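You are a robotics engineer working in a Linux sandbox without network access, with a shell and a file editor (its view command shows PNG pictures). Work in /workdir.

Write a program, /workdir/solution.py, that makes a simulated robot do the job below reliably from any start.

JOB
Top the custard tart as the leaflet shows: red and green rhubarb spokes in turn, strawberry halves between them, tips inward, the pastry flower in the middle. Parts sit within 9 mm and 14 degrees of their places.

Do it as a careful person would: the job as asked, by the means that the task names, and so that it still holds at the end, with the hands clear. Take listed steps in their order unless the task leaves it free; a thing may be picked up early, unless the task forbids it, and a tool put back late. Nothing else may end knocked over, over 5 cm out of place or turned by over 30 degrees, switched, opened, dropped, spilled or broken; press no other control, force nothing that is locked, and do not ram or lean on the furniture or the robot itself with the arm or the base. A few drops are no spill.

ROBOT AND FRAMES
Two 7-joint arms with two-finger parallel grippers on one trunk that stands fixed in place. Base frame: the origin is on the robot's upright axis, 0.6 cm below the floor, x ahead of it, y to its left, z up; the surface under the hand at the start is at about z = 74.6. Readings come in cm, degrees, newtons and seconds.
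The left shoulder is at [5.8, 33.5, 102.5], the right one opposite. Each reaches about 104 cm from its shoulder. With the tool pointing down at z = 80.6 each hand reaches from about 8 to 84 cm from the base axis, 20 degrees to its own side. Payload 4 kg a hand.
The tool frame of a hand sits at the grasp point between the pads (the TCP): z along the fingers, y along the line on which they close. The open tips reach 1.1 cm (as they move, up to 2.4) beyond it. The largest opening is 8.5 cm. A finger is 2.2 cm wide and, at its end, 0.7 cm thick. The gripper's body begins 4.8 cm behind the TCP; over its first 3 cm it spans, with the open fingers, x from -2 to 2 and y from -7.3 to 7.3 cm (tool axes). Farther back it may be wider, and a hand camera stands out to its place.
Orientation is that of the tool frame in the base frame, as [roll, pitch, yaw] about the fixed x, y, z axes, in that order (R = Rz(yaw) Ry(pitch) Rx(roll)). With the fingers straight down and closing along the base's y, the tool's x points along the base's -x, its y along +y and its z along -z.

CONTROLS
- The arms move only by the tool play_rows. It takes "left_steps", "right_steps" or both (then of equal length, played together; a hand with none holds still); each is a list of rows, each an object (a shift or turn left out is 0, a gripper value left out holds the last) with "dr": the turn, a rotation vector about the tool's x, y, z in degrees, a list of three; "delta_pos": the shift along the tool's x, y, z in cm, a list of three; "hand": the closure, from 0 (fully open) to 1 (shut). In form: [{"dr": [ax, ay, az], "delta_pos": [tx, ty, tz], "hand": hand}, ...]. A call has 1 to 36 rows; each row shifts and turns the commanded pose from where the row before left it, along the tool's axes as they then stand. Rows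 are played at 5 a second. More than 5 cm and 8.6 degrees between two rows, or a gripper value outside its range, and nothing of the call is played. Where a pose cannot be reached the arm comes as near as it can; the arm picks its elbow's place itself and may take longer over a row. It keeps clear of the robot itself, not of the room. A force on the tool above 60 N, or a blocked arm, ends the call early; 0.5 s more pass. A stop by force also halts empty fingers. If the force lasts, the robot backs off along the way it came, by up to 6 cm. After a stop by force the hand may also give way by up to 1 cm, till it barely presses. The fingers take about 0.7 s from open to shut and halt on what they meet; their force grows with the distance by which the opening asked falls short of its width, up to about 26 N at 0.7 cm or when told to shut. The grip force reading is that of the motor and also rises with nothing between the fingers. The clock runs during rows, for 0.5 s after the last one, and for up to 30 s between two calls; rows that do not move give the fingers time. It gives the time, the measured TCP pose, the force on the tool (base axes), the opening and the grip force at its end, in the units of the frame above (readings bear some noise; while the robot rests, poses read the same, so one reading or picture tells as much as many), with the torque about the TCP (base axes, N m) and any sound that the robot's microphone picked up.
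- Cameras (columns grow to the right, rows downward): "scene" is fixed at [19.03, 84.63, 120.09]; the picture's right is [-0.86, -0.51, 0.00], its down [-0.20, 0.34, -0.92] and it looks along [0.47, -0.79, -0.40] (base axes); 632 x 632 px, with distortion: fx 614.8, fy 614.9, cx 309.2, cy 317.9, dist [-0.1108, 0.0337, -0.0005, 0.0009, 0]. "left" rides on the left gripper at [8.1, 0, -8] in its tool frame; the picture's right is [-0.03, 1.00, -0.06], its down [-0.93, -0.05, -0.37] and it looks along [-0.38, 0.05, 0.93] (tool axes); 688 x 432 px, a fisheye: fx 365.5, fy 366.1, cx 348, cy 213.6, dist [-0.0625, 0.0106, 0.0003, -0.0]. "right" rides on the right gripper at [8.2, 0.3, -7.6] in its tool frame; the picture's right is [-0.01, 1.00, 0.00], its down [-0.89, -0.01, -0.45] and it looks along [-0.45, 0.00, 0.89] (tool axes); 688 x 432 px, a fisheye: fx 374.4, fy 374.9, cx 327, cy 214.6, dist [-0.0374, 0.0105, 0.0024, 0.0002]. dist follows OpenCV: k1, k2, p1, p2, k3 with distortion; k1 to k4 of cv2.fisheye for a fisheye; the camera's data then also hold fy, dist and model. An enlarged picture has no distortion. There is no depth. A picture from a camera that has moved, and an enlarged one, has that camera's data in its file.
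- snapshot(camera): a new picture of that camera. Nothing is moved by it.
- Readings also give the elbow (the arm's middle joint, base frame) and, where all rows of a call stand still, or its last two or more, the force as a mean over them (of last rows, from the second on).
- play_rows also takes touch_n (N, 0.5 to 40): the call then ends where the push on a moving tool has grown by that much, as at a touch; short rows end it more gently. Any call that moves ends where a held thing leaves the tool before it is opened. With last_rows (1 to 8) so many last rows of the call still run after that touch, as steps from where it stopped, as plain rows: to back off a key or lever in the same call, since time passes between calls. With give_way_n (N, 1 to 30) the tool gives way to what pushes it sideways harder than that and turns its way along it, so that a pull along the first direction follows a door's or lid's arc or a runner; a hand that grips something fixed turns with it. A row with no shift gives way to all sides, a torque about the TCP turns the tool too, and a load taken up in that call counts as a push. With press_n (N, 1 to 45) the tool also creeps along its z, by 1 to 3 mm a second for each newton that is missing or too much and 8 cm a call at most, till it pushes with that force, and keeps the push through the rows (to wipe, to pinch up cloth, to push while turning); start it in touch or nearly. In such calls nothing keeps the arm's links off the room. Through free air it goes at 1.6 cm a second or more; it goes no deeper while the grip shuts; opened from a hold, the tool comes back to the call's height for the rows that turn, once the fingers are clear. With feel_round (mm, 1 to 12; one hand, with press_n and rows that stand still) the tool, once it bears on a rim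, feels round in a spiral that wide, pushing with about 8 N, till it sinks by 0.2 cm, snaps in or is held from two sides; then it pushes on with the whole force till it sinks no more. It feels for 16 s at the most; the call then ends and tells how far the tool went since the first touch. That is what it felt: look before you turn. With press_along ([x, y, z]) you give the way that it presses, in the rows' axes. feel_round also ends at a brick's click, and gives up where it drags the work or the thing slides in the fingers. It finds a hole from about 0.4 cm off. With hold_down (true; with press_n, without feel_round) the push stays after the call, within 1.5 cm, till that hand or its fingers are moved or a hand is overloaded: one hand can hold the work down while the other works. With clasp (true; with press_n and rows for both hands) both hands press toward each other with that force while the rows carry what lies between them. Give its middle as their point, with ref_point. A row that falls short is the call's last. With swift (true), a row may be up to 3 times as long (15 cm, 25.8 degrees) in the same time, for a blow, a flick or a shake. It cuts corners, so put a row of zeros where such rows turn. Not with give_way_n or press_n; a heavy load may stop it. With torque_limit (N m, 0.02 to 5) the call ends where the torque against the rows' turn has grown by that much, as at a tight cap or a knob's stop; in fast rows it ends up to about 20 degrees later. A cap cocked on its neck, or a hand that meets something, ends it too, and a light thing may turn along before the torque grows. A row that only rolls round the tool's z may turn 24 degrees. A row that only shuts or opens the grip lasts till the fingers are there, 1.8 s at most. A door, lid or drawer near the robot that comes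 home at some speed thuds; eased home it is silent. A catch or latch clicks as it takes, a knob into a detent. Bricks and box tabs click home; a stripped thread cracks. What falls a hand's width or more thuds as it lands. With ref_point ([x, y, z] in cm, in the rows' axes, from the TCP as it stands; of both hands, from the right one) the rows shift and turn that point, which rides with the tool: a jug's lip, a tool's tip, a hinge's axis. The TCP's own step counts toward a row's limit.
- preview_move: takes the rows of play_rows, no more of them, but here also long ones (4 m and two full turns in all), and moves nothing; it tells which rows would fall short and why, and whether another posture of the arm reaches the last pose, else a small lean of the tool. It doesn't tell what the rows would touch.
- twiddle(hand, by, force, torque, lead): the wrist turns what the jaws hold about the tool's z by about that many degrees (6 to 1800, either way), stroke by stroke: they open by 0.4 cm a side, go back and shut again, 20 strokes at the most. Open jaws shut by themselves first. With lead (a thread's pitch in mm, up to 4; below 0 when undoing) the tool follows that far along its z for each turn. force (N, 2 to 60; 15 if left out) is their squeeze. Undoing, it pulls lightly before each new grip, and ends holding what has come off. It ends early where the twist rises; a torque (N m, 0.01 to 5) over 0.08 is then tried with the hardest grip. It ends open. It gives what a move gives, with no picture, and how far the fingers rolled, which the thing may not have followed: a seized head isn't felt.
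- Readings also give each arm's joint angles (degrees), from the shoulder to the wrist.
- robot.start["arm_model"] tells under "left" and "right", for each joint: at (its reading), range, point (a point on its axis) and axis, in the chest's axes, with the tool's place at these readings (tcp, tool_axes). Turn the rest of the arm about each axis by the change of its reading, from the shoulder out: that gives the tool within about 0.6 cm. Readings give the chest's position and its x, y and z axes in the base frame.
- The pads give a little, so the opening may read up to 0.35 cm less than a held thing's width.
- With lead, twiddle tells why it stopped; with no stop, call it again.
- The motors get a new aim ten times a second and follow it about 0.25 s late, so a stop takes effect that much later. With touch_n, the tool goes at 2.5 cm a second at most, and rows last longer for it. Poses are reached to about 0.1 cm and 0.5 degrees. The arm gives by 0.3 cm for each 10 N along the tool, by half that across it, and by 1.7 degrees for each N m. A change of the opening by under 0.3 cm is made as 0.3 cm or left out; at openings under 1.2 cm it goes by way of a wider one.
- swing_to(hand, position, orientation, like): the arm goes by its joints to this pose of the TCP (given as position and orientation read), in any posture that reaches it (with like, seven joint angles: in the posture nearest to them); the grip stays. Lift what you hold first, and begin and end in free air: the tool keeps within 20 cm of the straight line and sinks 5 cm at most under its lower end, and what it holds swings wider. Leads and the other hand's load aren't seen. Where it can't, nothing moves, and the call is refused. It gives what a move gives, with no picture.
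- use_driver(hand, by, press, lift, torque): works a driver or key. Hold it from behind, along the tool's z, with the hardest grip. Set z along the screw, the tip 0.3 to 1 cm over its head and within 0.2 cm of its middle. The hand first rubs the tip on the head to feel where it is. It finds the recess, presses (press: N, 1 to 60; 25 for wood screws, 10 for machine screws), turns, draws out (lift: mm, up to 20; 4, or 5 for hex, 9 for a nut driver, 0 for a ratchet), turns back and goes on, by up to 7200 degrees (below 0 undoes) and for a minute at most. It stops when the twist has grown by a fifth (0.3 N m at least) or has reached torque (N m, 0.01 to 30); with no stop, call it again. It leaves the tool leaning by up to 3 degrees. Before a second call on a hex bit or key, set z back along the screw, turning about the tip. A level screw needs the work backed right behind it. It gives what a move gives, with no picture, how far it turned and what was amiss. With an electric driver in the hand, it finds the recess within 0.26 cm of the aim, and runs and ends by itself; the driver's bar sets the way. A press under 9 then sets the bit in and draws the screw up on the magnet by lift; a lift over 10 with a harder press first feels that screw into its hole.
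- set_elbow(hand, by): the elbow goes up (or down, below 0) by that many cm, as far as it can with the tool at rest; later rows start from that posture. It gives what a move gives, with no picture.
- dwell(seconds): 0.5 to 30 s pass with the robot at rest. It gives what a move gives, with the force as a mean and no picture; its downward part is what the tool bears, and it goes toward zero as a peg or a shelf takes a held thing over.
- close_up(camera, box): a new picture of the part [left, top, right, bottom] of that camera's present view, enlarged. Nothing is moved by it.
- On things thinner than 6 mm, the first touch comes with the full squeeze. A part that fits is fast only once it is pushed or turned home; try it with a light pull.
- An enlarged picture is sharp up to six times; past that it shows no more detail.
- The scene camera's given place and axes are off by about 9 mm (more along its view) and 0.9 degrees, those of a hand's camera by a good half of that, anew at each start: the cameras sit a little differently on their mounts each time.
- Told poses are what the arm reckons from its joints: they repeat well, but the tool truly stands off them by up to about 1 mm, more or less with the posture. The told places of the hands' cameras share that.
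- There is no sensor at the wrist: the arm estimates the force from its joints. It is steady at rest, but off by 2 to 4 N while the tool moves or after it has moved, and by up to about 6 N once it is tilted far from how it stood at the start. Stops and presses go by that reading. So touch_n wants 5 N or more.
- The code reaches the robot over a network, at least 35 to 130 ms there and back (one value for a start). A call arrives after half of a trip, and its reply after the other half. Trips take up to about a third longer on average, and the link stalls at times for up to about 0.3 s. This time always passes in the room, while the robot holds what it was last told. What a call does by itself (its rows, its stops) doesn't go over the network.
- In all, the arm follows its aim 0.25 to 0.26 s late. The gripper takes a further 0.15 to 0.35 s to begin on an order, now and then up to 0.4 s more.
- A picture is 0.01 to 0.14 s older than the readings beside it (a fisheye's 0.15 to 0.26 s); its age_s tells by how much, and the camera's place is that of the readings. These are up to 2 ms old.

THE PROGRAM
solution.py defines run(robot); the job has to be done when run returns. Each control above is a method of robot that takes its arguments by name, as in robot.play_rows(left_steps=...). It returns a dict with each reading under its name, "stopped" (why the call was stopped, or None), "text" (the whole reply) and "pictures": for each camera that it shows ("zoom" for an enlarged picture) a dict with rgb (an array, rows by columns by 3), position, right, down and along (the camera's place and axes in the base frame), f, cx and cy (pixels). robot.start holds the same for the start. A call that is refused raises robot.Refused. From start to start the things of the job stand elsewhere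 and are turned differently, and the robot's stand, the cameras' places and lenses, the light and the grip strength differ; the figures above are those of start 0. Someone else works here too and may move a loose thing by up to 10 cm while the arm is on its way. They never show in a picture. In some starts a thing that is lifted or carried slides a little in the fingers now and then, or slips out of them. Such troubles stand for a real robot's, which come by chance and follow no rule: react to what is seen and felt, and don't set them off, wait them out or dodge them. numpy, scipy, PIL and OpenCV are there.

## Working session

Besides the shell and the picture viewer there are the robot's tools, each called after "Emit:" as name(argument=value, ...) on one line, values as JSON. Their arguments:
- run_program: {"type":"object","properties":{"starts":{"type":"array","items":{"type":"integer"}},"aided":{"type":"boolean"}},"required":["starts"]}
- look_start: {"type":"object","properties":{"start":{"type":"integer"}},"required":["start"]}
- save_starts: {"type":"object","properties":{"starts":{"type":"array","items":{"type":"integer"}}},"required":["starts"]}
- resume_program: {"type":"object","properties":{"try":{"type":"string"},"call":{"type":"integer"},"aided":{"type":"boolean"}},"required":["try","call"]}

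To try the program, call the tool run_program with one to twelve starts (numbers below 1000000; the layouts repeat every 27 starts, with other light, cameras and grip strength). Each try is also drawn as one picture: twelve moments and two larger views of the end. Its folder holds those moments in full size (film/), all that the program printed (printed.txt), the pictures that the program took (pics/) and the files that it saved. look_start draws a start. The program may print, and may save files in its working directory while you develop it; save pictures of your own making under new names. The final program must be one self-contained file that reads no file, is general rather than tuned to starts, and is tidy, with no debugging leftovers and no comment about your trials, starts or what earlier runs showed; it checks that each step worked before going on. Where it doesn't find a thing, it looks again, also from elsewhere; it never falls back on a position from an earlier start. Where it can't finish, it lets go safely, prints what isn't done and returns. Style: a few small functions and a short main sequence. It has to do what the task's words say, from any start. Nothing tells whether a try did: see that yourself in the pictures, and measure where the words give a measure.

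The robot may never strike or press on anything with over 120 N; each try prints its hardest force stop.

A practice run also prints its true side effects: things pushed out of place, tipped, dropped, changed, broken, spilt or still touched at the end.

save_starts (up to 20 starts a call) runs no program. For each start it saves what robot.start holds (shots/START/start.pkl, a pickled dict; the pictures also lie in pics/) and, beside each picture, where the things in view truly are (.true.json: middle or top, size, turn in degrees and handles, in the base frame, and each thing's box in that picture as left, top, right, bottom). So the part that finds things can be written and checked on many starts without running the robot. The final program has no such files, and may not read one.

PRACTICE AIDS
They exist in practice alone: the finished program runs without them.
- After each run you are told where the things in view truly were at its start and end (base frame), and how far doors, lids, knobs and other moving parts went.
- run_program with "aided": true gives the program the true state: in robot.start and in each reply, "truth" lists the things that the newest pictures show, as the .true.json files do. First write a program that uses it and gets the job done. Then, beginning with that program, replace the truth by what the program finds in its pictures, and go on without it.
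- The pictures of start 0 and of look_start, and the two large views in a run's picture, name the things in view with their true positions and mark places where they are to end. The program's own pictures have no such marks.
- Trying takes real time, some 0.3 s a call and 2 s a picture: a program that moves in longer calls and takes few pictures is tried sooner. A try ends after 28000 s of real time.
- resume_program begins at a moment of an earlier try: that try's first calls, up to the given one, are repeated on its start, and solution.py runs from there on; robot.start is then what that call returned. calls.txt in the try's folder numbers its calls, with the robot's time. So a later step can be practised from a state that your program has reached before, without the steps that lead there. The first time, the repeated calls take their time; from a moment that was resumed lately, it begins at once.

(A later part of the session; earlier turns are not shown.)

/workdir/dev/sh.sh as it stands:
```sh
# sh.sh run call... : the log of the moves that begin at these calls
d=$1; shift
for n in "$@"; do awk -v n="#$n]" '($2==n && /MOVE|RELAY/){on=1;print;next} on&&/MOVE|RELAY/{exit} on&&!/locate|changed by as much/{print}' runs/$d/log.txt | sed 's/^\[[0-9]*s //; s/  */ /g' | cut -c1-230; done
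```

Emit:
run_program(starts=[84,86,87,89,91,93,95,96,97,99,100,101], aided=true)

```text
start 84: the program ran to its end; ended at 2092 s after 1301 calls; force stops 0; side effects: none; picture: runs/049_start84/film.png
truly, at the start (base frame, cm): custard tart middle [66.5, 4.0, 74.4], turned -102.0 degrees; red rhubarb stick middle [60.9, 24.4, 74.5], turned -116.0 degrees; green rhubarb stick middle [66.0, 34.6, 74.5], turned 99.0 degrees; red rhubarb stick middle [79.9, 23.5, 74.5], turned 78.0 degrees; green rhubarb stick middle [66.5, 26.0, 74.5], turned 77.0 degrees; red rhubarb stick middle [81.3, 37.1, 74.3], turned -155.0 degrees; green rhubarb stick middle [71.1, 21.4, 74.5], turned -43.0 degrees; red rhubarb stick middle [83.9, 27.7, 74.5], turned 47.0 degrees; green rhubarb stick middle [71.8, 34.2, 74.5], turned -165.0 degrees; strawberry half middle [53.9, -14.4, 74.3], turned -139.0 degrees; strawberry half middle [59.2, -26.9, 74.6], turned -75.0 degrees; strawberry half middle [55.7, -33.1, 74.6], turned -163.0 degrees; strawberry half middle [62.3, -29.8, 74.6], turned 172.0 degrees; strawberry half middle [78.0, -22.0, 74.6], turned -103.0 degrees; strawberry half middle [76.7, -15.7, 74.6], turned 168.0 degrees; strawberry half middle [56.6, -17.6, 74.6], turned 89.0 degrees
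truly, at the end (base frame, cm): custard tart middle [66.5, 4.0, 74.4], turned -102.0 degrees; red rhubarb stick middle [66.7, 10.3, 75.7], turned 90.0 degrees; green rhubarb stick middle [71.0, 8.3, 75.7], turned -137.0 degrees; red rhubarb stick middle [73.1, 3.9, 75.7], turned 0.0 degrees; green rhubarb stick middle [61.9, -0.4, 75.7], turned 42.0 degrees; red rhubarb stick middle [66.2, -2.3, 75.7], turned 88.0 degrees; green rhubarb stick middle [70.5, -0.8, 75.7], turned -50.0 degrees; red rhubarb stick middle [60.2, 4.3, 75.7], turned -3.0 degrees; green rhubarb stick middle [62.2, 8.6, 75.7], turned 134.0 degrees; strawberry half middle [73.9, 0.5, 75.8], turned 154.0 degrees; strawberry half middle [69.9, 11.1, 75.8], turned -118.0 degrees; strawberry half middle [58.9, 1.2, 75.8], turned 17.0 degrees; strawberry half middle [59.1, 7.3, 75.8], turned -26.0 degrees; strawberry half middle [74.1, 6.6, 75.8], turned -162.0 degrees; strawberry half middle [69.1, -3.7, 75.8], turned 108.0 degrees; strawberry half middle [63.1, -3.2, 75.8], turned 64.0 degrees
The tart is topped.

start 86: the program ran to its end; ended at 2022 s after 1193 calls; force stops 0; side effects: none; picture: runs/049_start86/film.png
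truly, at the start (base frame, cm): custard tart middle [66.1, 6.9, 74.7], turned -71.0 degrees; red rhubarb stick middle [62.9, 24.2, 74.8], turned -144.0 degrees; green rhubarb stick middle [73.9, 44.9, 74.0], turned -1.0 degrees; red rhubarb stick middle [65.5, 36.2, 74.8], turned 60.0 degrees; green rhubarb stick middle [77.1, 29.2, 74.0], turned 83.0 degrees; red rhubarb stick middle [64.1, 41.1, 74.8], turned -103.0 degrees; green rhubarb stick middle [64.2, 30.7, 74.8], turned -35.0 degrees; red rhubarb stick middle [71.5, 33.6, 74.8], turned -152.0 degrees; green rhubarb stick middle [51.8, 22.3, 74.8], turned -62.0 degrees; strawberry half middle [55.1, -14.1, 74.1], turned -100.0 degrees; strawberry half middle [61.1, -25.4, 74.9], turned 25.0 degrees; strawberry half middle [71.3, -14.2, 74.9], turned 143.0 degrees; strawberry half middle [69.0, -8.9, 74.9], turned 180.0 degrees; strawberry half middle [81.0, -9.3, 74.9], turned 69.0 degrees; strawberry half middle [70.9, -22.6, 74.9], turned 72.0 degrees; strawberry half middle [76.3, -15.8, 74.9], turned -7.0 degrees
truly, at the end (base frame, cm): custard tart middle [66.1, 6.9, 74.7], turned -71.0 degrees; red rhubarb stick middle [66.1, 0.6, 76.0], turned -91.0 degrees; green rhubarb stick middle [61.5, 2.3, 76.0], turned 46.0 degrees; red rhubarb stick middle [59.6, 6.5, 76.0], turned 4.0 degrees; green rhubarb stick middle [70.6, 2.3, 76.0], turned -44.0 degrees; red rhubarb stick middle [72.4, 6.9, 76.0], turned 1.0 degrees; green rhubarb stick middle [61.7, 11.6, 76.0], turned -47.0 degrees; red rhubarb stick middle [66.1, 13.5, 76.0], turned 93.0 degrees; green rhubarb stick middle [70.4, 11.6, 76.0], turned 48.0 degrees; strawberry half middle [58.5, 9.9, 76.1], turned -21.0 degrees; strawberry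 half middle [73.5, 4.0, 76.1], turned 155.0 degrees; strawberry half middle [69.1, 14.6, 76.1], turned -114.0 degrees; strawberry half middle [73.5, 10.2, 76.1], turned -161.0 degrees; strawberry half middle [58.6, 3.6, 76.1], turned 20.0 degrees; strawberry half middle [62.8, 14.4, 76.1], turned -69.0 degrees; strawberry half middle [69.3, -0.7, 76.1], turned 112.0 degrees
The tart is topped.

start 87: the program ran to its end; ended at 2122 s after 1217 calls; force stops 0; side effects: none; picture: runs/049_start87/film.png
truly, at the start (base frame, cm): custard tart middle [70.4, 6.4, 76.1], turned -95.0 degrees; red rhubarb stick middle [57.2, 41.0, 75.9], turned -94.0 degrees; green rhubarb stick middle [54.5, 20.0, 75.5], turned 92.0 degrees; red rhubarb stick middle [63.0, 31.0, 76.3], turned -73.0 degrees; green rhubarb stick middle [75.2, 36.2, 76.3], turned -72.0 degrees; red rhubarb stick middle [73.3, 41.0, 76.3], turned -118.0 degrees; green rhubarb stick middle [71.4, 24.2, 76.3], turned 151.0 degrees; red rhubarb stick middle [56.2, 31.4, 76.3], turned -85.0 degrees; green rhubarb stick middle [78.2, 25.6, 76.3], turned -44.0 degrees; strawberry half middle [57.1, -13.7, 76.4], turned -31.0 degrees; strawberry half middle [57.5, -24.0, 76.4], turned -159.0 degrees; strawberry half middle [66.3, -27.5, 76.4], turned -42.0 degrees; strawberry half middle [60.4, -16.8, 76.4], turned 27.0 degrees; strawberry half middle [80.3, -17.8, 76.4], turned 149.0 degrees; strawberry half middle [75.8, -12.6, 76.4], turned 172.0 degrees; strawberry half middle [64.0, -13.1, 76.4], turned 88.0 degrees
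truly, at the end (base frame, cm): custard tart middle [70.3, 6.3, 76.1], turned -95.0 degrees; red rhubarb stick middle [70.8, 0.1, 77.5], turned -83.0 degrees; green rhubarb stick middle [75.1, 1.9, 77.5], turned -41.0 degrees; red rhubarb stick middle [64.1, 6.0, 77.5], turned -178.0 degrees; green rhubarb stick middle [65.5, 10.2, 77.5], turned 141.0 degrees; red rhubarb stick middle [76.6, 6.9, 77.5], turned 6.0 degrees; green rhubarb stick middle [66.1, 1.7, 77.5], turned 48.0 degrees; red rhubarb stick middle [69.9, 12.6, 77.5], turned 92.0 degrees; green rhubarb stick middle [74.4, 11.2, 77.5], turned 50.0 degrees; strawberry half middle [66.8, 13.5, 77.6], turned -65.0 degrees; strawberry half middle [67.7, -1.4, 77.6], turned 69.0 degrees; strawberry half middle [62.6, 9.1, 77.6], turned -19.0 degrees; strawberry half middle [77.9, 3.7, 77.6], turned 161.0 degrees; strawberry half middle [72.9, 14.1, 77.6], turned -113.0 degrees; strawberry half middle [63.0, 2.8, 77.6], turned 24.0 degrees; strawberry half middle [74.0, -1.0, 77.6], turned 115.0 degrees
The tart is topped.

start 89: the program ran to its end; ended at 1887 s after 1121 calls; force stops 0; side effects: none; picture: runs/049_start89/film.png
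truly, at the start (base frame, cm): custard tart middle [64.4, -1.5, 76.2], turned -102.0 degrees; red rhubarb stick middle [73.7, 29.3, 76.3], turned 165.0 degrees; green rhubarb stick middle [52.8, 25.4, 76.3], turned -87.0 degrees; red rhubarb stick middle [69.3, 23.8, 76.3], turned -1.0 degrees; green rhubarb stick middle [71.0, 13.4, 76.3], turned -42.0 degrees; red rhubarb stick middle [67.1, 35.7, 76.0], turned 91.0 degrees; green rhubarb stick middle [63.6, 18.1, 76.3], turned -12.0 degrees; red rhubarb stick middle [56.7, 37.5, 75.9], turned -180.0 degrees; green rhubarb stick middle [72.6, 19.0, 76.3], turned 28.0 degrees; strawberry half middle [55.6, -13.9, 76.4], turned -120.0 degrees; strawberry half middle [49.6, -30.6, 76.4], turned 73.0 degrees; strawberry half middle [54.6, -20.6, 76.4], turned -169.0 degrees; strawberry half middle [71.8, -29.4, 76.4], turned -114.0 degrees; strawberry half middle [59.9, -15.0, 76.4], turned -96.0 degrees; strawberry half middle [58.2, -24.5, 76.4], turned 145.0 degrees; strawberry half middle [71.5, -23.2, 76.4], turned -153.0 degrees
truly, at the end (base frame, cm): custard tart middle [64.4, -1.5, 76.2], turned -102.0 degrees; red rhubarb stick middle [58.0, -1.2, 77.5], turned 176.0 degrees; green rhubarb stick middle [60.1, 3.3, 77.5], turned 133.0 degrees; red rhubarb stick middle [64.9, 4.8, 77.5], turned -93.0 degrees; green rhubarb stick middle [69.1, 2.6, 77.5], turned 42.0 degrees; red rhubarb stick middle [64.1, -7.9, 77.5], turned 87.0 degrees; green rhubarb stick middle [59.6, -5.9, 77.5], turned -139.0 degrees; red rhubarb stick middle [70.8, -1.9, 77.5], turned 176.0 degrees; green rhubarb stick middle [68.7, -6.5, 77.5], turned 136.0 degrees; strawberry half middle [60.9, -8.7, 77.6], turned 60.0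 degrees; strawberry half middle [56.8, -4.2, 77.6], turned 18.0 degrees; strawberry half middle [67.2, -9.3, 77.6], turned 108.0 degrees; strawberry half middle [67.9, 5.7, 77.6], turned -114.0 degrees; strawberry half middle [71.7, -5.1, 77.6], turned 152.0 degrees; strawberry half middle [57.0, 2.1, 77.6], turned -27.0 degrees; strawberry half middle [72.1, 1.1, 77.6], turned -164.0 degrees
The tart is topped.

start 91: the program ran to its end; ended at 1807 s after 1131 calls; force stops 0; side effects: none; picture: runs/049_start91/film.png
truly, at the start (base frame, cm): custard tart middle [68.7, 9.0, 75.3], turned -77.0 degrees; red rhubarb stick middle [72.2, 33.1, 75.5], turned -93.0 degrees; green rhubarb stick middle [54.2, 30.8, 75.5], turned 97.0 degrees; red rhubarb stick middle [56.8, -16.3, 75.5], turned 172.0 degrees; green rhubarb stick middle [67.2, 35.7, 75.5], turned -27.0 degrees; red rhubarb stick middle [78.9, 44.6, 74.7], turned -14.0 degrees; green rhubarb stick middle [60.2, 24.9, 74.7], turned -178.0 degrees; red rhubarb stick middle [80.3, 30.5, 75.1], turned -70.0 degrees; green rhubarb stick middle [59.0, 34.9, 75.5], turned 155.0 degrees; strawberry half middle [70.0, -13.6, 75.5], turned -50.0 degrees; strawberry half middle [63.2, -15.7, 75.5], turned -100.0 degrees; strawberry half middle [63.1, -5.9, 75.5], turned -21.0 degrees; strawberry half middle [69.5, -7.0, 75.5], turned 123.0 degrees; strawberry half middle [56.6, -12.2, 75.5], turned -109.0 degrees; strawberry half middle [55.9, 44.0, 75.5], turned 157.0 degrees; strawberry half middle [75.8, -10.2, 75.5], turned -140.0 degrees
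truly, at the end (base frame, cm): custard tart middle [68.7, 9.0, 75.3], turned -77.0 degrees; red rhubarb stick middle [69.3, 2.8, 76.7], turned -85.0 degrees; green rhubarb stick middle [73.0, 14.1, 76.7], turned -131.0 degrees; red rhubarb stick middle [62.5, 8.8, 76.7], turned -177.0 degrees; green rhubarb stick middle [64.7, 4.2, 76.7], turned -128.0 degrees; red rhubarb stick middle [75.1, 9.5, 76.7], turned -179.0 degrees; green rhubarb stick middle [73.6, 4.8, 76.7], turned 143.0 degrees; red rhubarb stick middle [68.3, 15.4, 76.7], turned 94.0 degrees; green rhubarb stick middle [63.8, 13.0, 76.7], turned 142.0 degrees; strawberry half middle [66.4, 1.4, 76.7], turned 69.0 degrees; strawberry half middle [61.2, 11.3, 76.7], turned -20.0 degrees; strawberry half middle [61.6, 5.5, 76.7], turned 25.0 degrees; strawberry half middle [72.4, 1.8, 76.7], turned 114.0 degrees; strawberry half middle [65.3, 16.1, 76.7], turned -66.0 degrees; strawberry half middle [75.9, 12.6, 76.7], turned -153.0 degrees; strawberry half middle [71.3, 16.6, 76.7], turned -109.0 degrees
The tart is topped.

start 93: the program ran to its end; ended at 2782 s after 1679 calls; force stops 0; side effects: none; picture: runs/049_start93/film.png
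truly, at the start (base frame, cm): custard tart middle [67.1, 1.2, 74.4], turned -62.0 degrees; red rhubarb stick middle [64.8, 22.1, 74.6], turned 27.0 degrees; green rhubarb stick middle [53.1, 17.1, 73.8], turned 114.0 degrees; red rhubarb stick middle [77.6, 23.0, 74.6], turned -48.0 degrees; green rhubarb stick middle [66.5, 29.3, 74.6], turned 39.0 degrees; red rhubarb stick middle [66.1, 38.7, 73.8], turned -161.0 degrees; green rhubarb stick middle [72.0, 21.2, 74.6], turned -49.0 degrees; red rhubarb stick middle [57.9, 21.7, 74.6], turned 87.0 degrees; green rhubarb stick middle [75.8, 30.5, 74.6], turned 133.0 degrees; strawberry half middle [61.5, -21.4, 74.6], turned 27.0 degrees; strawberry half middle [57.4, -33.7, 73.8], turned -5.0 degrees; strawberry half middle [63.5, -27.1, 74.6], turned -70.0 degrees; strawberry half middle [70.7, -16.6, 74.6], turned 138.0 degrees; strawberry half middle [74.6, -29.8, 74.6], turned 88.0 degrees; strawberry half middle [55.9, -21.9, 73.8], turned -84.0 degrees; strawberry half middle [82.6, -15.6, 74.6], turned -24.0 degrees
truly, at the end (base frame, cm): custard tart middle [67.1, 1.2, 74.4], turned -62.0 degrees; red rhubarb stick middle [60.8, 1.1, 75.8], turned -2.0 degrees; green rhubarb stick middle [71.5, 5.6, 75.8], turned -134.0 degrees; red rhubarb stick middle [73.3, 1.3, 75.8], turned 3.0 degrees; green rhubarb stick middle [71.7, -3.2, 75.8], turned 137.0 degrees; red rhubarb stick middle [67.2, -5.1, 75.8], turned -86.0 degrees; green rhubarb stick middle [62.6, -3.2, 75.8], turned -137.0 degrees; red rhubarb stick middle [67.2, 7.4, 75.8], turned -89.0 degrees; green rhubarb stick middle [62.6, 5.4, 75.8], turned -44.0 degrees; strawberry half middle [74.6, 4.4, 75.8], turned -157.0 degrees; strawberry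 half middle [59.5, -2.1, 75.8], turned 21.0 degrees; strawberry half middle [70.0, 8.8, 75.8], turned -115.0 degrees; strawberry half middle [74.6, -1.9, 75.8], turned 155.0 degrees; strawberry half middle [64.0, 8.8, 75.8], turned -69.0 degrees; strawberry half middle [70.3, -6.3, 75.8], turned 110.0 degrees; strawberry half middle [59.6, 4.2, 75.8], turned -23.0 degrees
The tart is topped.

start 95: the program ran to its end; ended at 1926 s after 1137 calls; force stops 0; side effects: none; picture: runs/049_start95/film.png
truly, at the start (base frame, cm): custard tart middle [65.6, 8.4, 74.7], turned -93.0 degrees; red rhubarb stick middle [59.5, 37.3, 74.9], turned 13.0 degrees; green rhubarb stick middle [54.8, 25.4, 74.9], turned 169.0 degrees; red rhubarb stick middle [72.8, 37.4, 74.9], turned -14.0 degrees; green rhubarb stick middle [69.5, 22.5, 74.9], turned -40.0 degrees; red rhubarb stick middle [72.8, 28.7, 74.9], turned 133.0 degrees; green rhubarb stick middle [81.9, 43.7, 74.1], turned -175.0 degrees; red rhubarb stick middle [77.7, 33.5, 74.9], turned -139.0 degrees; green rhubarb stick middle [66.7, 35.0, 74.9], turned -177.0 degrees; strawberry half middle [81.6, -7.6, 74.2], turned 83.0 degrees; strawberry half middle [59.0, -17.4, 75.0], turned -57.0 degrees; strawberry half middle [54.0, -23.6, 75.0], turned 179.0 degrees; strawberry half middle [67.4, -9.4, 75.0], turned 41.0 degrees; strawberry half middle [61.7, -12.9, 75.0], turned 98.0 degrees; strawberry half middle [77.6, -19.5, 75.0], turned -2.0 degrees; strawberry half middle [61.6, -8.5, 75.0], turned 170.0 degrees
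truly, at the end (base frame, cm): custard tart middle [65.6, 8.4, 74.7], turned -93.0 degrees; red rhubarb stick middle [59.3, 8.7, 76.1], turned -2.0 degrees; green rhubarb stick middle [70.5, 12.7, 76.1], turned 46.0 degrees; red rhubarb stick middle [66.0, 14.8, 76.1], turned 88.0 degrees; green rhubarb stick middle [69.8, 3.6, 76.1], turned -47.0 degrees; red rhubarb stick middle [65.3, 2.0, 76.1], turned 86.0 degrees; green rhubarb stick middle [61.3, 13.0, 76.1], turned 135.0 degrees; red rhubarb stick middle [72.1, 8.1, 76.1], turned -5.0 degrees; green rhubarb stick middle [60.8, 4.0, 76.1], turned -138.0 degrees; strawberry half middle [68.3, 0.5, 76.2], turned 106.0 degrees; strawberry half middle [62.9, 15.9, 76.2], turned -71.0 degrees; strawberry half middle [62.0, 1.0, 76.2], turned 62.0 degrees; strawberry half middle [58.2, 11.8, 76.2], turned -25.0 degrees; strawberry half middle [73.1, 11.1, 76.2], turned -162.0 degrees; strawberry half middle [58.0, 5.6, 76.2], turned 15.0 degrees; strawberry half middle [73.0, 4.9, 76.2], turned 152.0 degrees
The tart is topped.

start 96: the program ran to its end; ended at 1947 s after 1150 calls; force stops 0; side effects: none; picture: runs/049_start96/film.png
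truly, at the start (base frame, cm): custard tart middle [66.8, -6.8, 76.3], turned -65.0 degrees; red rhubarb stick middle [73.6, 26.4, 76.5], turned 90.0 degrees; green rhubarb stick middle [68.8, 25.8, 76.5], turned 67.0 degrees; red rhubarb stick middle [55.0, 28.8, 75.7], turned 23.0 degrees; green rhubarb stick middle [71.2, 31.6, 76.5], turned 94.0 degrees; red rhubarb stick middle [64.6, 25.8, 76.5], turned 71.0 degrees; green rhubarb stick middle [65.4, 13.5, 76.5], turned 7.0 degrees; red rhubarb stick middle [59.2, 20.1, 76.5], turned 37.0 degrees; green rhubarb stick middle [79.9, 16.9, 76.5], turned 91.0 degrees; strawberry half middle [58.5, -27.4, 76.5], turned 35.0 degrees; strawberry half middle [58.8, -33.0, 76.1], turned -84.0 degrees; strawberry half middle [85.1, -29.4, 76.5], turned 9.0 degrees; strawberry half middle [68.8, -25.1, 76.5], turned -155.0 degrees; strawberry half middle [71.6, -30.1, 76.5], turned -141.0 degrees; strawberry half middle [65.5, -32.3, 76.5], turned 38.0 degrees; strawberry half middle [77.2, -20.5, 76.5], turned -107.0 degrees
truly, at the end (base frame, cm): custard tart middle [66.8, -6.8, 76.3], turned -65.0 degrees; red rhubarb stick middle [67.1, -0.5, 77.7], turned -95.0 degrees; green rhubarb stick middle [62.2, -11.1, 77.7], turned 43.0 degrees; red rhubarb stick middle [66.3, -13.2, 77.7], turned -94.0 degrees; green rhubarb stick middle [62.8, -2.0, 77.7], turned -50.0 degrees; red rhubarb stick middle [60.4, -6.5, 77.7], turned -1.0 degrees; green rhubarb stick middle [71.6, -2.4, 77.7], turned 42.0 degrees; red rhubarb stick middle [73.3, -7.0, 77.7], turned 179.0 degrees; green rhubarb stick middle [71.2, -11.3, 77.7], turned 137.0 degrees; strawberry half middle [70.0, 0.5, 77.7], turned -116.0 degrees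; strawberry half middle [69.5, -14.5, 77.7], turned 108.0 degrees; strawberry half middle [59.1, -9.7, 77.7], turned 21.0 degrees; strawberry half middle [63.3, -14.2, 77.7], turned 64.0 degrees; strawberry half middle [74.0, -10.3, 77.7], turned 155.0 degrees; strawberry half middle [63.8, 0.8, 77.7], turned -72.0 degrees; strawberry half middle [74.3, -4.0, 77.7], turned -164.0 degrees
The tart is topped.

start 97: the program ran to its end; ended at 2459 s after 1463 calls; force stops 0; side effects: none; picture: runs/049_start97/film.png
truly, at the start (base frame, cm): custard tart middle [68.8, 9.8, 75.8], turned -96.0 degrees; red rhubarb stick middle [68.2, 24.7, 75.9], turned -2.0 degrees; green rhubarb stick middle [71.2, 30.8, 75.9], turned -24.0 degrees; red rhubarb stick middle [63.0, 37.6, 75.9], turned -66.0 degrees; green rhubarb stick middle [64.3, 28.8, 75.9], turned 105.0 degrees; red rhubarb stick middle [60.2, 29.7, 75.9], turned -104.0 degrees; green rhubarb stick middle [52.1, 32.9, 75.4], turned 112.0 degrees; red rhubarb stick middle [79.5, 40.2, 75.8], turned -166.0 degrees; green rhubarb stick middle [69.5, 43.0, 75.9], turned -180.0 degrees; strawberry half middle [52.1, -15.4, 75.2], turned -133.0 degrees; strawberry half middle [61.6, -15.7, 76.0], turned 58.0 degrees; strawberry half middle [75.7, -10.6, 76.0], turned 15.0 degrees; strawberry half middle [52.9, -9.0, 75.2], turned -22.0 degrees; strawberry half middle [71.2, -16.4, 76.0], turned -39.0 degrees; strawberry half middle [65.8, -23.3, 76.0], turned 79.0 degrees; strawberry half middle [67.7, -6.8, 76.0], turned -28.0 degrees
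truly, at the end (base frame, cm): custard tart middle [68.8, 9.8, 75.8], turned -96.0 degrees; red rhubarb stick middle [74.9, 10.2, 77.1], turned 4.0 degrees; green rhubarb stick middle [63.9, 14.1, 77.1], turned -41.0 degrees; red rhubarb stick middle [68.4, 16.3, 77.1], turned 91.0 degrees; green rhubarb stick middle [64.4, 5.0, 77.1], turned 48.0 degrees; red rhubarb stick middle [62.2, 9.6, 77.1], turned -176.0 degrees; green rhubarb stick middle [73.5, 5.6, 77.1], turned 141.0 degrees; red rhubarb stick middle [68.8, 3.5, 77.1], turned 90.0 degrees; green rhubarb stick middle [73.1, 14.5, 77.1], turned 46.0 degrees; strawberry half middle [65.0, 17.1, 77.2], turned -61.0 degrees; strawberry half middle [71.3, 17.4, 77.2], turned -111.0 degrees; strawberry half middle [61.2, 12.3, 77.2], turned -22.0 degrees; strawberry half middle [76.1, 13.3, 77.2], turned -155.0 degrees; strawberry half middle [72.2, 2.5, 77.2], turned 114.0 degrees; strawberry half middle [61.3, 6.4, 77.2], turned 28.0 degrees; strawberry half middle [66.0, 2.2, 77.2], turned 72.0 degrees
The tart is topped.

start 99: the program ran to its end; ended at 1812 s after 1152 calls; force stops 0; side effects: none; picture: runs/049_start99/film.png
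truly, at the start (base frame, cm): custard tart middle [65.1, 1.7, 75.9], turned -88.0 degrees; red rhubarb stick middle [51.3, 16.6, 75.2], turned 87.0 degrees; green rhubarb stick middle [55.6, 35.9, 76.0], turned -48.0 degrees; red rhubarb stick middle [66.8, 32.1, 76.0], turned 97.0 degrees; green rhubarb stick middle [59.8, 19.8, 76.0], turned -14.0 degrees; red rhubarb stick middle [76.3, 16.5, 76.0], turned -51.0 degrees; green rhubarb stick middle [77.6, 24.8, 76.0], turned -84.0 degrees; red rhubarb stick middle [64.3, 23.9, 76.0], turned -56.0 degrees; green rhubarb stick middle [57.9, 28.1, 76.0], turned 81.0 degrees; strawberry half middle [59.1, -13.6, 75.8], turned 9.0 degrees; strawberry half middle [57.1, -21.8, 76.1], turned -70.0 degrees; strawberry half middle [53.2, -25.8, 76.1], turned -99.0 degrees; strawberry half middle [64.5, -15.1, 76.1], turned 95.0 degrees; strawberry half middle [65.6, -25.0, 76.1], turned 91.0 degrees; strawberry half middle [65.5, -32.2, 76.1], turned 90.0 degrees; strawberry half middle [53.1, -18.5, 76.1], turned 5.0 degrees
truly, at the end (base frame, cm): custard tart middle [65.1, 1.7, 75.9], turned -88.0 degrees; red rhubarb stick middle [65.3, -4.8, 77.2], turned 92.0 degrees; green rhubarb stick middle [60.4, 5.8, 77.2], turned 142.0 degrees; red rhubarb stick middle [64.8, 7.9, 77.2], turned -85.0 degrees; green rhubarb stick middle [69.5, 6.3, 77.2], turned 47.0 degrees; red rhubarb stick middle [71.6, 1.8, 77.2], turned 2.0 degrees; green rhubarb stick middle [69.6, -2.7, 77.2], turned -44.0 degrees; red rhubarb stick middle [58.7, 1.4, 77.2], turned -179.0 degrees; green rhubarb stick middle [60.8, -2.9, 77.2], turned 48.0 degrees; strawberry half middle [72.6, 5.1, 77.3], turned -156.0 degrees; strawberry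 half middle [57.6, 4.4, 77.3], turned -24.0 degrees; strawberry half middle [68.1, 9.1, 77.3], turned -113.0 degrees; strawberry half middle [72.7, -1.2, 77.3], turned 156.0 degrees; strawberry half middle [61.8, 9.2, 77.3], turned -68.0 degrees; strawberry half middle [58.0, -1.6, 77.3], turned 21.0 degrees; strawberry half middle [68.4, -5.7, 77.3], turned 114.0 degrees
The tart is topped.

start 100: the program ran to its end; ended at 1647 s after 1033 calls; force stops 0; side effects: none; picture: runs/049_start100/film.png
truly, at the start (base frame, cm): custard tart middle [65.9, -4.8, 76.1], turned -88.0 degrees; red rhubarb stick middle [82.5, 11.1, 75.5], turned -87.0 degrees; green rhubarb stick middle [61.2, 30.1, 76.3], turned -178.0 degrees; red rhubarb stick middle [56.1, 14.9, 76.3], turned -86.0 degrees; green rhubarb stick middle [59.2, 23.7, 76.3], turned 103.0 degrees; red rhubarb stick middle [75.7, 32.3, 75.5], turned 125.0 degrees; green rhubarb stick middle [72.4, 23.7, 76.3], turned -125.0 degrees; red rhubarb stick middle [79.7, 22.7, 76.3], turned -9.0 degrees; green rhubarb stick middle [72.8, 12.9, 76.3], turned -49.0 degrees; strawberry half middle [67.3, -28.8, 76.3], turned -39.0 degrees; strawberry half middle [57.9, -36.2, 76.3], turned -66.0 degrees; strawberry half middle [64.1, -39.2, 76.3], turned -155.0 degrees; strawberry half middle [76.0, -22.1, 76.3], turned 144.0 degrees; strawberry half middle [71.5, -36.7, 76.3], turned -13.0 degrees; strawberry half middle [61.1, -30.6, 76.3], turned 44.0 degrees; strawberry half middle [70.6, -24.4, 76.3], turned -80.0 degrees
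truly, at the end (base frame, cm): custard tart middle [65.9, -4.8, 76.1], turned -88.0 degrees; red rhubarb stick middle [72.4, -4.6, 77.5], turned -177.0 degrees; green rhubarb stick middle [61.4, -0.2, 77.5], turned 134.0 degrees; red rhubarb stick middle [65.8, -11.1, 77.5], turned -90.0 degrees; green rhubarb stick middle [61.6, -9.5, 77.5], turned 47.0 degrees; red rhubarb stick middle [65.7, 1.7, 77.5], turned -89.0 degrees; green rhubarb stick middle [70.7, -9.1, 77.5], turned -41.0 degrees; red rhubarb stick middle [59.5, -4.8, 77.5], turned 1.0 degrees; green rhubarb stick middle [70.3, -0.3, 77.5], turned 47.0 degrees; strawberry half middle [69.1, -12.2, 77.5], turned 114.0 degrees; strawberry half middle [58.6, -8.2, 77.5], turned 31.0 degrees; strawberry half middle [73.5, -7.6, 77.5], turned 158.0 degrees; strawberry half middle [73.3, -1.5, 77.5], turned -161.0 degrees; strawberry half middle [68.8, 2.8, 77.5], turned -113.0 degrees; strawberry half middle [62.4, 2.6, 77.5], turned -64.0 degrees; strawberry half middle [58.3, -2.0, 77.5], turned -24.0 degrees
The tart is topped.

start 101: the program ran to its end; ended at 2177 s after 1380 calls; force stops 0; side effects: none; picture: runs/049_start101/film.png
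truly, at the start (base frame, cm): custard tart middle [67.7, 3.8, 75.6], turned -73.0 degrees; red rhubarb stick middle [55.2, 36.6, 75.7], turned -160.0 degrees; green rhubarb stick middle [77.8, 35.8, 75.7], turned 77.0 degrees; red rhubarb stick middle [66.7, 32.9, 75.7], turned 132.0 degrees; green rhubarb stick middle [63.8, 21.3, 75.7], turned 57.0 degrees; red rhubarb stick middle [76.2, 25.1, 75.7], turned -84.0 degrees; green rhubarb stick middle [69.3, 24.3, 75.7], turned 127.0 degrees; red rhubarb stick middle [55.8, 24.3, 75.7], turned 25.0 degrees; green rhubarb stick middle [60.0, 30.5, 75.7], turned -106.0 degrees; strawberry half middle [82.9, -8.2, 75.0], turned -83.0 degrees; strawberry half middle [70.4, -21.9, 75.8], turned 36.0 degrees; strawberry half middle [66.8, -14.4, 75.8], turned -35.0 degrees; strawberry half middle [59.7, -17.1, 75.8], turned -118.0 degrees; strawberry half middle [74.5, -14.4, 75.8], turned 58.0 degrees; strawberry half middle [65.3, -25.2, 75.8], turned 108.0 degrees; strawberry half middle [71.6, -28.2, 75.8], turned -112.0 degrees
truly, at the end (base frame, cm): custard tart middle [67.7, 3.8, 75.6], turned -73.0 degrees; red rhubarb stick middle [67.7, 10.2, 76.9], turned 90.0 degrees; green rhubarb stick middle [72.3, 8.1, 76.9], turned -135.0 degrees; red rhubarb stick middle [61.5, 4.0, 76.9], turned -3.0 degrees; green rhubarb stick middle [63.5, 8.4, 76.9], turned -50.0 degrees; red rhubarb stick middle [74.0, 3.4, 76.9], turned -2.0 degrees; green rhubarb stick middle [72.0, -0.9, 76.9], turned 132.0 degrees; red rhubarb stick middle [67.4, -2.6, 76.9], turned 87.0 degrees; green rhubarb stick middle [63.4, -0.6, 76.9], turned -133.0 degrees; strawberry half middle [71.1, 11.3, 77.0], turned -113.0 degrees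; strawberry half middle [70.7, -3.7, 77.0], turned 110.0 degrees; strawberry half middle [75.1, 0.6, 77.0], turned 154.0 degrees; strawberry half middle [75.2, 6.7, 77.0], turned -160.0 degrees; strawberry half middle [64.5, -3.7, 77.0], turned 67.0 degrees; strawberry half middle [60.3, 7.0, 77.0], turned -28.0 degrees; strawberry half middle [60.1, 0.7, 77.0], turned 17.0 degrees
The tart is topped.
```

```bash
cd /workdir && export OMP_NUM_THREADS=1; python dev/sm.py 049; python dev/ev.py 049
```

```text
049_start100 F30.2 p r r r r g g g g s s s s s s s s[post0.2/8] [1647s #1032] END open 0 max [0.29 8.91] fail 0 real 2144
049_start101 F20.3 p r r r r g g g g s s!PICK#635 s s s s s s RsT21c11[pre0.2/-12]!PICK#1044 Rsc11(5)!PICK#1070 Rsc11!PICK#1135 Rsc11[pre0.1/2LOST.059] s [2177s #1379] END open 0 max [0.34 5.56] fail 4 real 2711
049_start84 F18.8 p r r r RrT10c7 r g g g g s s s s s s s RsT15c17!PICK#1046 RsT11c14 s [2092s #1300] END open 0 max [0.33 3.28] fail 1 real 2697
049_start86 F18.8 p r r r r g g g g s s s s s RsT11c8 s sc10 Rsc11 s [2022s #1192] END open 0 max [0.35 3.49] fail 0 real 2463
049_start87 F22.0 p r r r RrT9 r g[pre5.6/27LOST.284]!PICK#436 g g g g s s!PICK#722 s s s s s s[rim] s [2122s #1216] END open 0 max [0.4  3.27] fail 2 real 2704
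049_start89 F24.5 p r r RrT10 r RrT24 r g g g g s s s s s s s s [1886s #1120] END open 0 max [0.23 3.3 ] fail 0 real 2503
049_start91 F29.3 p r r r RrT6c7 r g g g g s s s s[post0.5/2] s s s s [1807s #1130] END open 0 max [0.37 2.97] fail 0 real 2335
049_start93 F20.6 p r r r r g g g g s s!PICK#623 s s[rim] s s!PUT#896 RsT12c21 s!PICK#1043 s!PICK#1132 sc7 sc8!PICK#1259 sc8 RsT90c9 s RsT14c18 s [2782s #1678] END open 0 max [0.34 3.18] fail 5 real 3357
049_start95 F29.1 p r r r r[pre5.1/33LOST.232]!PICK#287 r g g g g s s s s s sc9 Rsc10 s RsT5c6 s [1926s #1136] END open 0 max [0.23 3.96] fail 1 real 2418
049_start96 F29.3 p r r r r g g g g s s s s s s s RsT15c19 s [1947s #1149] END open 0 max [0.37 3.85] fail 0 real 2483
049_start97 F30.4 p r r r RrT15 r g g g RgT8c7 g s!PICK#632 s s s s s s!PICK#1002 Rsc6 s Rsc10 s RsT7c10 s [2459s #1462] END open 0 max [0.36 6.51] fail 2 real 2995
049_start99 F28.1 p r r r r g g g g s s s s s s s RsT18c21 s [1811s #1151] END open 0 max [0.35 5.54] fail 0 real 2280
049_start100 OK  n15 sticks max 0.28cm 2deg; berries max 0.20cm, yaws [0, 7, -1, -5, -2, 2, -3] z 1.4..1.4
049_start101 OK  n15 sticks max 0.32cm 4deg; berries max 0.16cm, yaws [1, -1, -2, -1, 1, -4, -4] z 1.3..1.4
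049_start84 OK  n15 sticks max 0.33cm 2deg; berries max 0.27cm, yaws [-1, -3, -3, -1, -2, -2, -1] z 1.3..1.4
049_start86 OK  n15 sticks max 0.33cm 3deg; berries max 0.19cm, yaws [1, -3, -2, -4, -3, -2, -1] z 1.3..1.4
049_start87 OK  n15 sticks max 0.32cm 3deg; berries max 0.19cm, yaws [-1, -2, 0, 0, -4, -2, -1] z 1.4..1.5
049_start89 OK  n15 sticks max 0.22cm 4deg; berries max 0.19cm, yaws [-4, -1, -1, 2, -2, -1, -3] z 1.3..1.4
049_start91 OK  n15 sticks max 0.35cm 4deg; berries max 0.32cm, yaws [-3, -2, -2, -3, -3, 0, -1] z 1.4..1.4
049_start93 OK  n15 sticks max 0.29cm 4deg; berries max 0.17cm, yaws [0, -2, -3, -3, -2, -3, -1] z 1.4..1.4
049_start95 OK  n15 sticks max 0.16cm 4deg; berries max 0.24cm, yaws [-4, 0, -2, 0, -2, -4, -2] z 1.4..1.5
049_start96 OK  n15 sticks max 0.33cm 4deg; berries max 0.25cm, yaws [-1, -2, 1, -1, 0, -2, -4] z 1.4..1.4
049_start97 OK  n15 sticks max 0.35cm 3deg; berries max 0.30cm, yaws [4, -2, -2, 0, -2, 2, 2] z 1.3..1.4
049_start99 OK  n15 sticks max 0.29cm 5deg; berries max 0.32cm, yaws [0, -3, -2, -3, -2, -3, 0] z 1.3..1.4
```

```bash
cd /workdir; (sh dev/sh.sh 049_start101 635 1044 1070 1135; sh dev/sh.sh 049_start87 722; sh dev/sh.sh 049_start93 623 896 1043 1132 1259;  sh dev/sh.sh 049_start97 632 1002; sh dev/sh.sh 049_start84 1046) | grep -vE "FAILED|lower None" | sed -E 's/ drop .*//; s/vs-true//; s/gap [0-9.]+ F [0-9.]+//' | cut -c1-150
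```

```text
#635] MOVE right str c3.1 w2.8 part [ 70.36 -21.99 74.91] y39 t0 pick [ 70.06 -22.24 77.53] y-141 t7
#639] confirm 1 str shift [-0. -0.01] y-4 mis 0.015  [-0.05 -0.11 -0.15] y-0 T0
#644] skim [-0.1 0.53 0.06]
#672] squeeze True 2.8  2.69>2.72/1.1
#698] NEW str [ 70.35 -21.97 74.91] y37 t0 0 0.028  [-0.06 -0.07 -0.15] y2 T0
#1044] RELAY right str c11.4 w3.371236262053383 part [82.92 -8.3 74.29] y-74 t21 pick [82.25 -8.66 76.51] y44 t21
#1048] confirm 1 str shift [0.08 0.13] y-12 mis 0.050  [-0.09 -0.16 -0.02] y-3 T0
#1053] skim [0.18 0.23 0.35]
#1070] NEW str [82.91 -8.3 74.11] y-84 t0 0 0.062  [ 0.01 -0.1 -0.15] y-1 T0
#1070] RELAY right str c11.4 w3.2 part [82.91 -8.3 74.11] y-84 t0 pick [82.57 -8.34 76.81] y6 t21
#1074] confirm 1 str shift [0.09 0.06] y1 mis 0.037  [ 0.1 -0.04 -0.15] y-0 T0
#1079] skim [-0.1 0.48 0.01]
#1108] squeeze True 3.2  3.17>2.96/4.8
#1135] NEW str [82.91 -8.29 74.11] y-83 t0 0 0.064  [ 0.01 -0.08 -0.15] y1 T0
#1135] RELAY right str c11.4 w3.2 part [82.91 -8.29 74.11] y-83 t0 pick [82.56 -8.33 76.81] y-173 t21
#1139] confirm 1 str shift [0.09 0.05] y-1 mis 0.037  [ 0.1 -0.03 -0.15] y0 T0
#1144] skim [-0.07 0.49 0.03]
#1194] squeeze True 3.2  3.07>3.03/0.3 2.97>2.96/0.5 2.93>2.86/1.6
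#1221] NEW str [83.07 -8.48 74.11] y-82 t0 0 0.060  [-0.03 -0.07 -0.15] y-1 T0
#722] MOVE right str c2.9 w2.8 part [ 57.43 -24.06 75.56] y-156 t0 pick [ 58.27 -23.69 78.18] y24 t7
#726] confirm 1 str shift [ 0.03 -0. ] y-1 mis 0.016  [-0.04 -0.06 -0.1 ] y2 T0
#731] skim [-0.2 0.42 0.03]
#768] squeeze True 2.8  2.65>2.63/0.8 2.57>2.59/1.5
#791] NEW str [ 57.34 -24.05 75.56] y-158 t0 0 0.027  [-0.05 0.05 -0.1 ] y3 T0
#623] MOVE left str c3.2 w2.8 part [ 70.62 -16.76 73.87] y140 t0 pick [ 70.73 -16.85 76.61] y-40 t21
#629] confirm 1 str shift [0.1 0.18] y-1 mis 0.025  [0.03 0.01 0.01] y1 T0
#634] skim [-0.2 0.5 0. ]
#673] squeeze True 2.8  2.66>2.64/0.4 2.58>2.60/0.7
#696] NEW str [ 70.64 -16.73 73.87] y136 t0 0 0.037  [-0.05 -0.13 0.01] y-1 T0
#896] MOVE right str c3.7 w2.8 part [ 57.32 -33.85 73.07] y-3 t0 pick [ 56.4 -33.8 75.69] y-3 t7
#900] confirm 1 str shift [-0.01 0.05] y0 mis 0.024  [-0.1 -0.1 0.01] y2 T0
#905] skim [-0.3 0.49 -0.19]
#947] squeeze True 2.8  2.66>2.68/0.8
#952] rim 1 [67.27 1.03] [ 0.21 -0.09] q0.42
#973] confirm 4 red shift [ 0.09 -0.27] y0 mis 0.053  [-0.06 -0.13 -0.03] y-1 T0
#973] confirm 4 gre shift [-0. -0.37] y-0 mis 0.062  [-0.07 -0.25 -0.03] y0 T0
#973] confirm 4 gre shift [-0.16 -0.27] y0 mis 0.077  [-0.09 -0.26 -0.03] y0 T0
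#973] NEW str [59.38 3.59 76.45] y-83 t12 168 0.095  [ 0.16 -0.15 0.03] y0 T168
#1043] MOVE right str c5.7 w2.8 part [ 82.45 -15.81 73.87] y-24 t0 pick [ 81.23 -15.26 76.57] y-24 t14
#1047] confirm 1 str shift [0.04 0.04] y1 mis 0.021  [-0.12 -0.17 0.01] y1 T0
#1052] skim [-0.27 0.57 -0.15]
#1108] squeeze True 2.8  2.54>2.56/0.5 2.50>2.56/0.4 2.48>2.49/0.4 2.43>2.53/0.3 2.45>2.39/2.2
#1132] NEW str [ 82.64 -15.91 73.87] y-20 t0 0 0.038  [-0.16 -0.21 0.01] y0 T0
#1132] MOVE right str c5.6 w2.8 part [ 82.64 -15.91 73.87] y-20 t0 pick [ 81.27 -15.42 76.61] y160 t21
#1136] confirm 1 str shift [0.01 0.08] y-0 mis 0.025  [-0.15 -0.13 0.01] y-0 T0
#1141] skim [-0.3 0.51 -0.23]
#1179] squeeze True 2.8  2.54>2.56/1.1
#1199] NEW str [ 82.67 -15.9 73.87] y-22 t0 0 0.034  [-0.14 -0.2 0.01] y-1 T0
#1259] MOVE right str c8.7 w2.8 part [ 82.67 -15.9 73.87] y-22 t0 pick [ 81.43 -15.41 76.57] y-22 t14
#1263] confirm 1 str shift [0.03 0.06] y2 mis 0.018  [-0.11 -0.14 0.01] y1 T0
#1268] skim [-0.31 0.47 -0.18]
#1315] squeeze True 2.8  2.65>2.64/0.6 2.56>2.56/0.6 2.50>2.53/0.9
#1341] NEW str [ 82.67 -15.9 73.87] y-20 t0 0 0.039  [-0.14 -0.2 0.01] y-0 T0
#632] MOVE left str c3.0 w2.8 part [67.56 -6.77 75.21] y-27 t0 pick [66.74 -6.36 77.83] y-27 t7
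#636] confirm 1 str shift [-0.08 -0.14] y-0 mis 0.020  [-0.23 -0.11 -0.05] y1 T0
#641] skim [-0.16 0.47 -0.02]
#695] squeeze True 2.8  2.58>2.64/0.6 2.56>2.60/0.8
#722] NEW str [67.54 -6.79 75.21] y-30 t0 0 0.025  [-0.07 0.11 -0.05] y1 T0
#1002] MOVE left str c4.7 w2.8 part [ 71.14 -16.36 75.21] y-38 t0 pick [ 69.87 -15.38 77.95] y-38 t28
#1008] confirm 1 str shift [-0.04 -0.19] y-1 mis 0.019  [-0.11 -0.14 -0.05] y1 T0
#1013] skim [-0.16 0.45 0.04]
#1052] squeeze True 2.8  2.50>2.48/0.4
#1077] NEW str [ 71.12 -16.37 75.21] y-38 t0 0 0.021  [-0.09 0.04 -0.05] y1 T0
#1046] RELAY right str c17.5 w3.371236262053383 part [ 53.91 -14.56 73.62] y-136 t15 pick [ 54.06 -14.13 75.95] y104 t28
#1052] confirm 1 str shift [0.02 0.07] y-1 mis 0.019  [0.05 0.01 0.03] y2 T19
#1057] skim [-0.31 0.49 -0.17]
#1106] squeeze True 3.371236262053383  3.53>3.51/0.3 3.45>3.43/0.6
#1128] confirm 4 str shift [0.05 0.25] y1 mis 0.026  [-0.02 -0.05 -0. ] y0 T0
#1128] NEW str [ 53.9 -14.33 73.64] y-138 t11 11 0.033  [ 0.06 -0. 0.06] y2 T18
```

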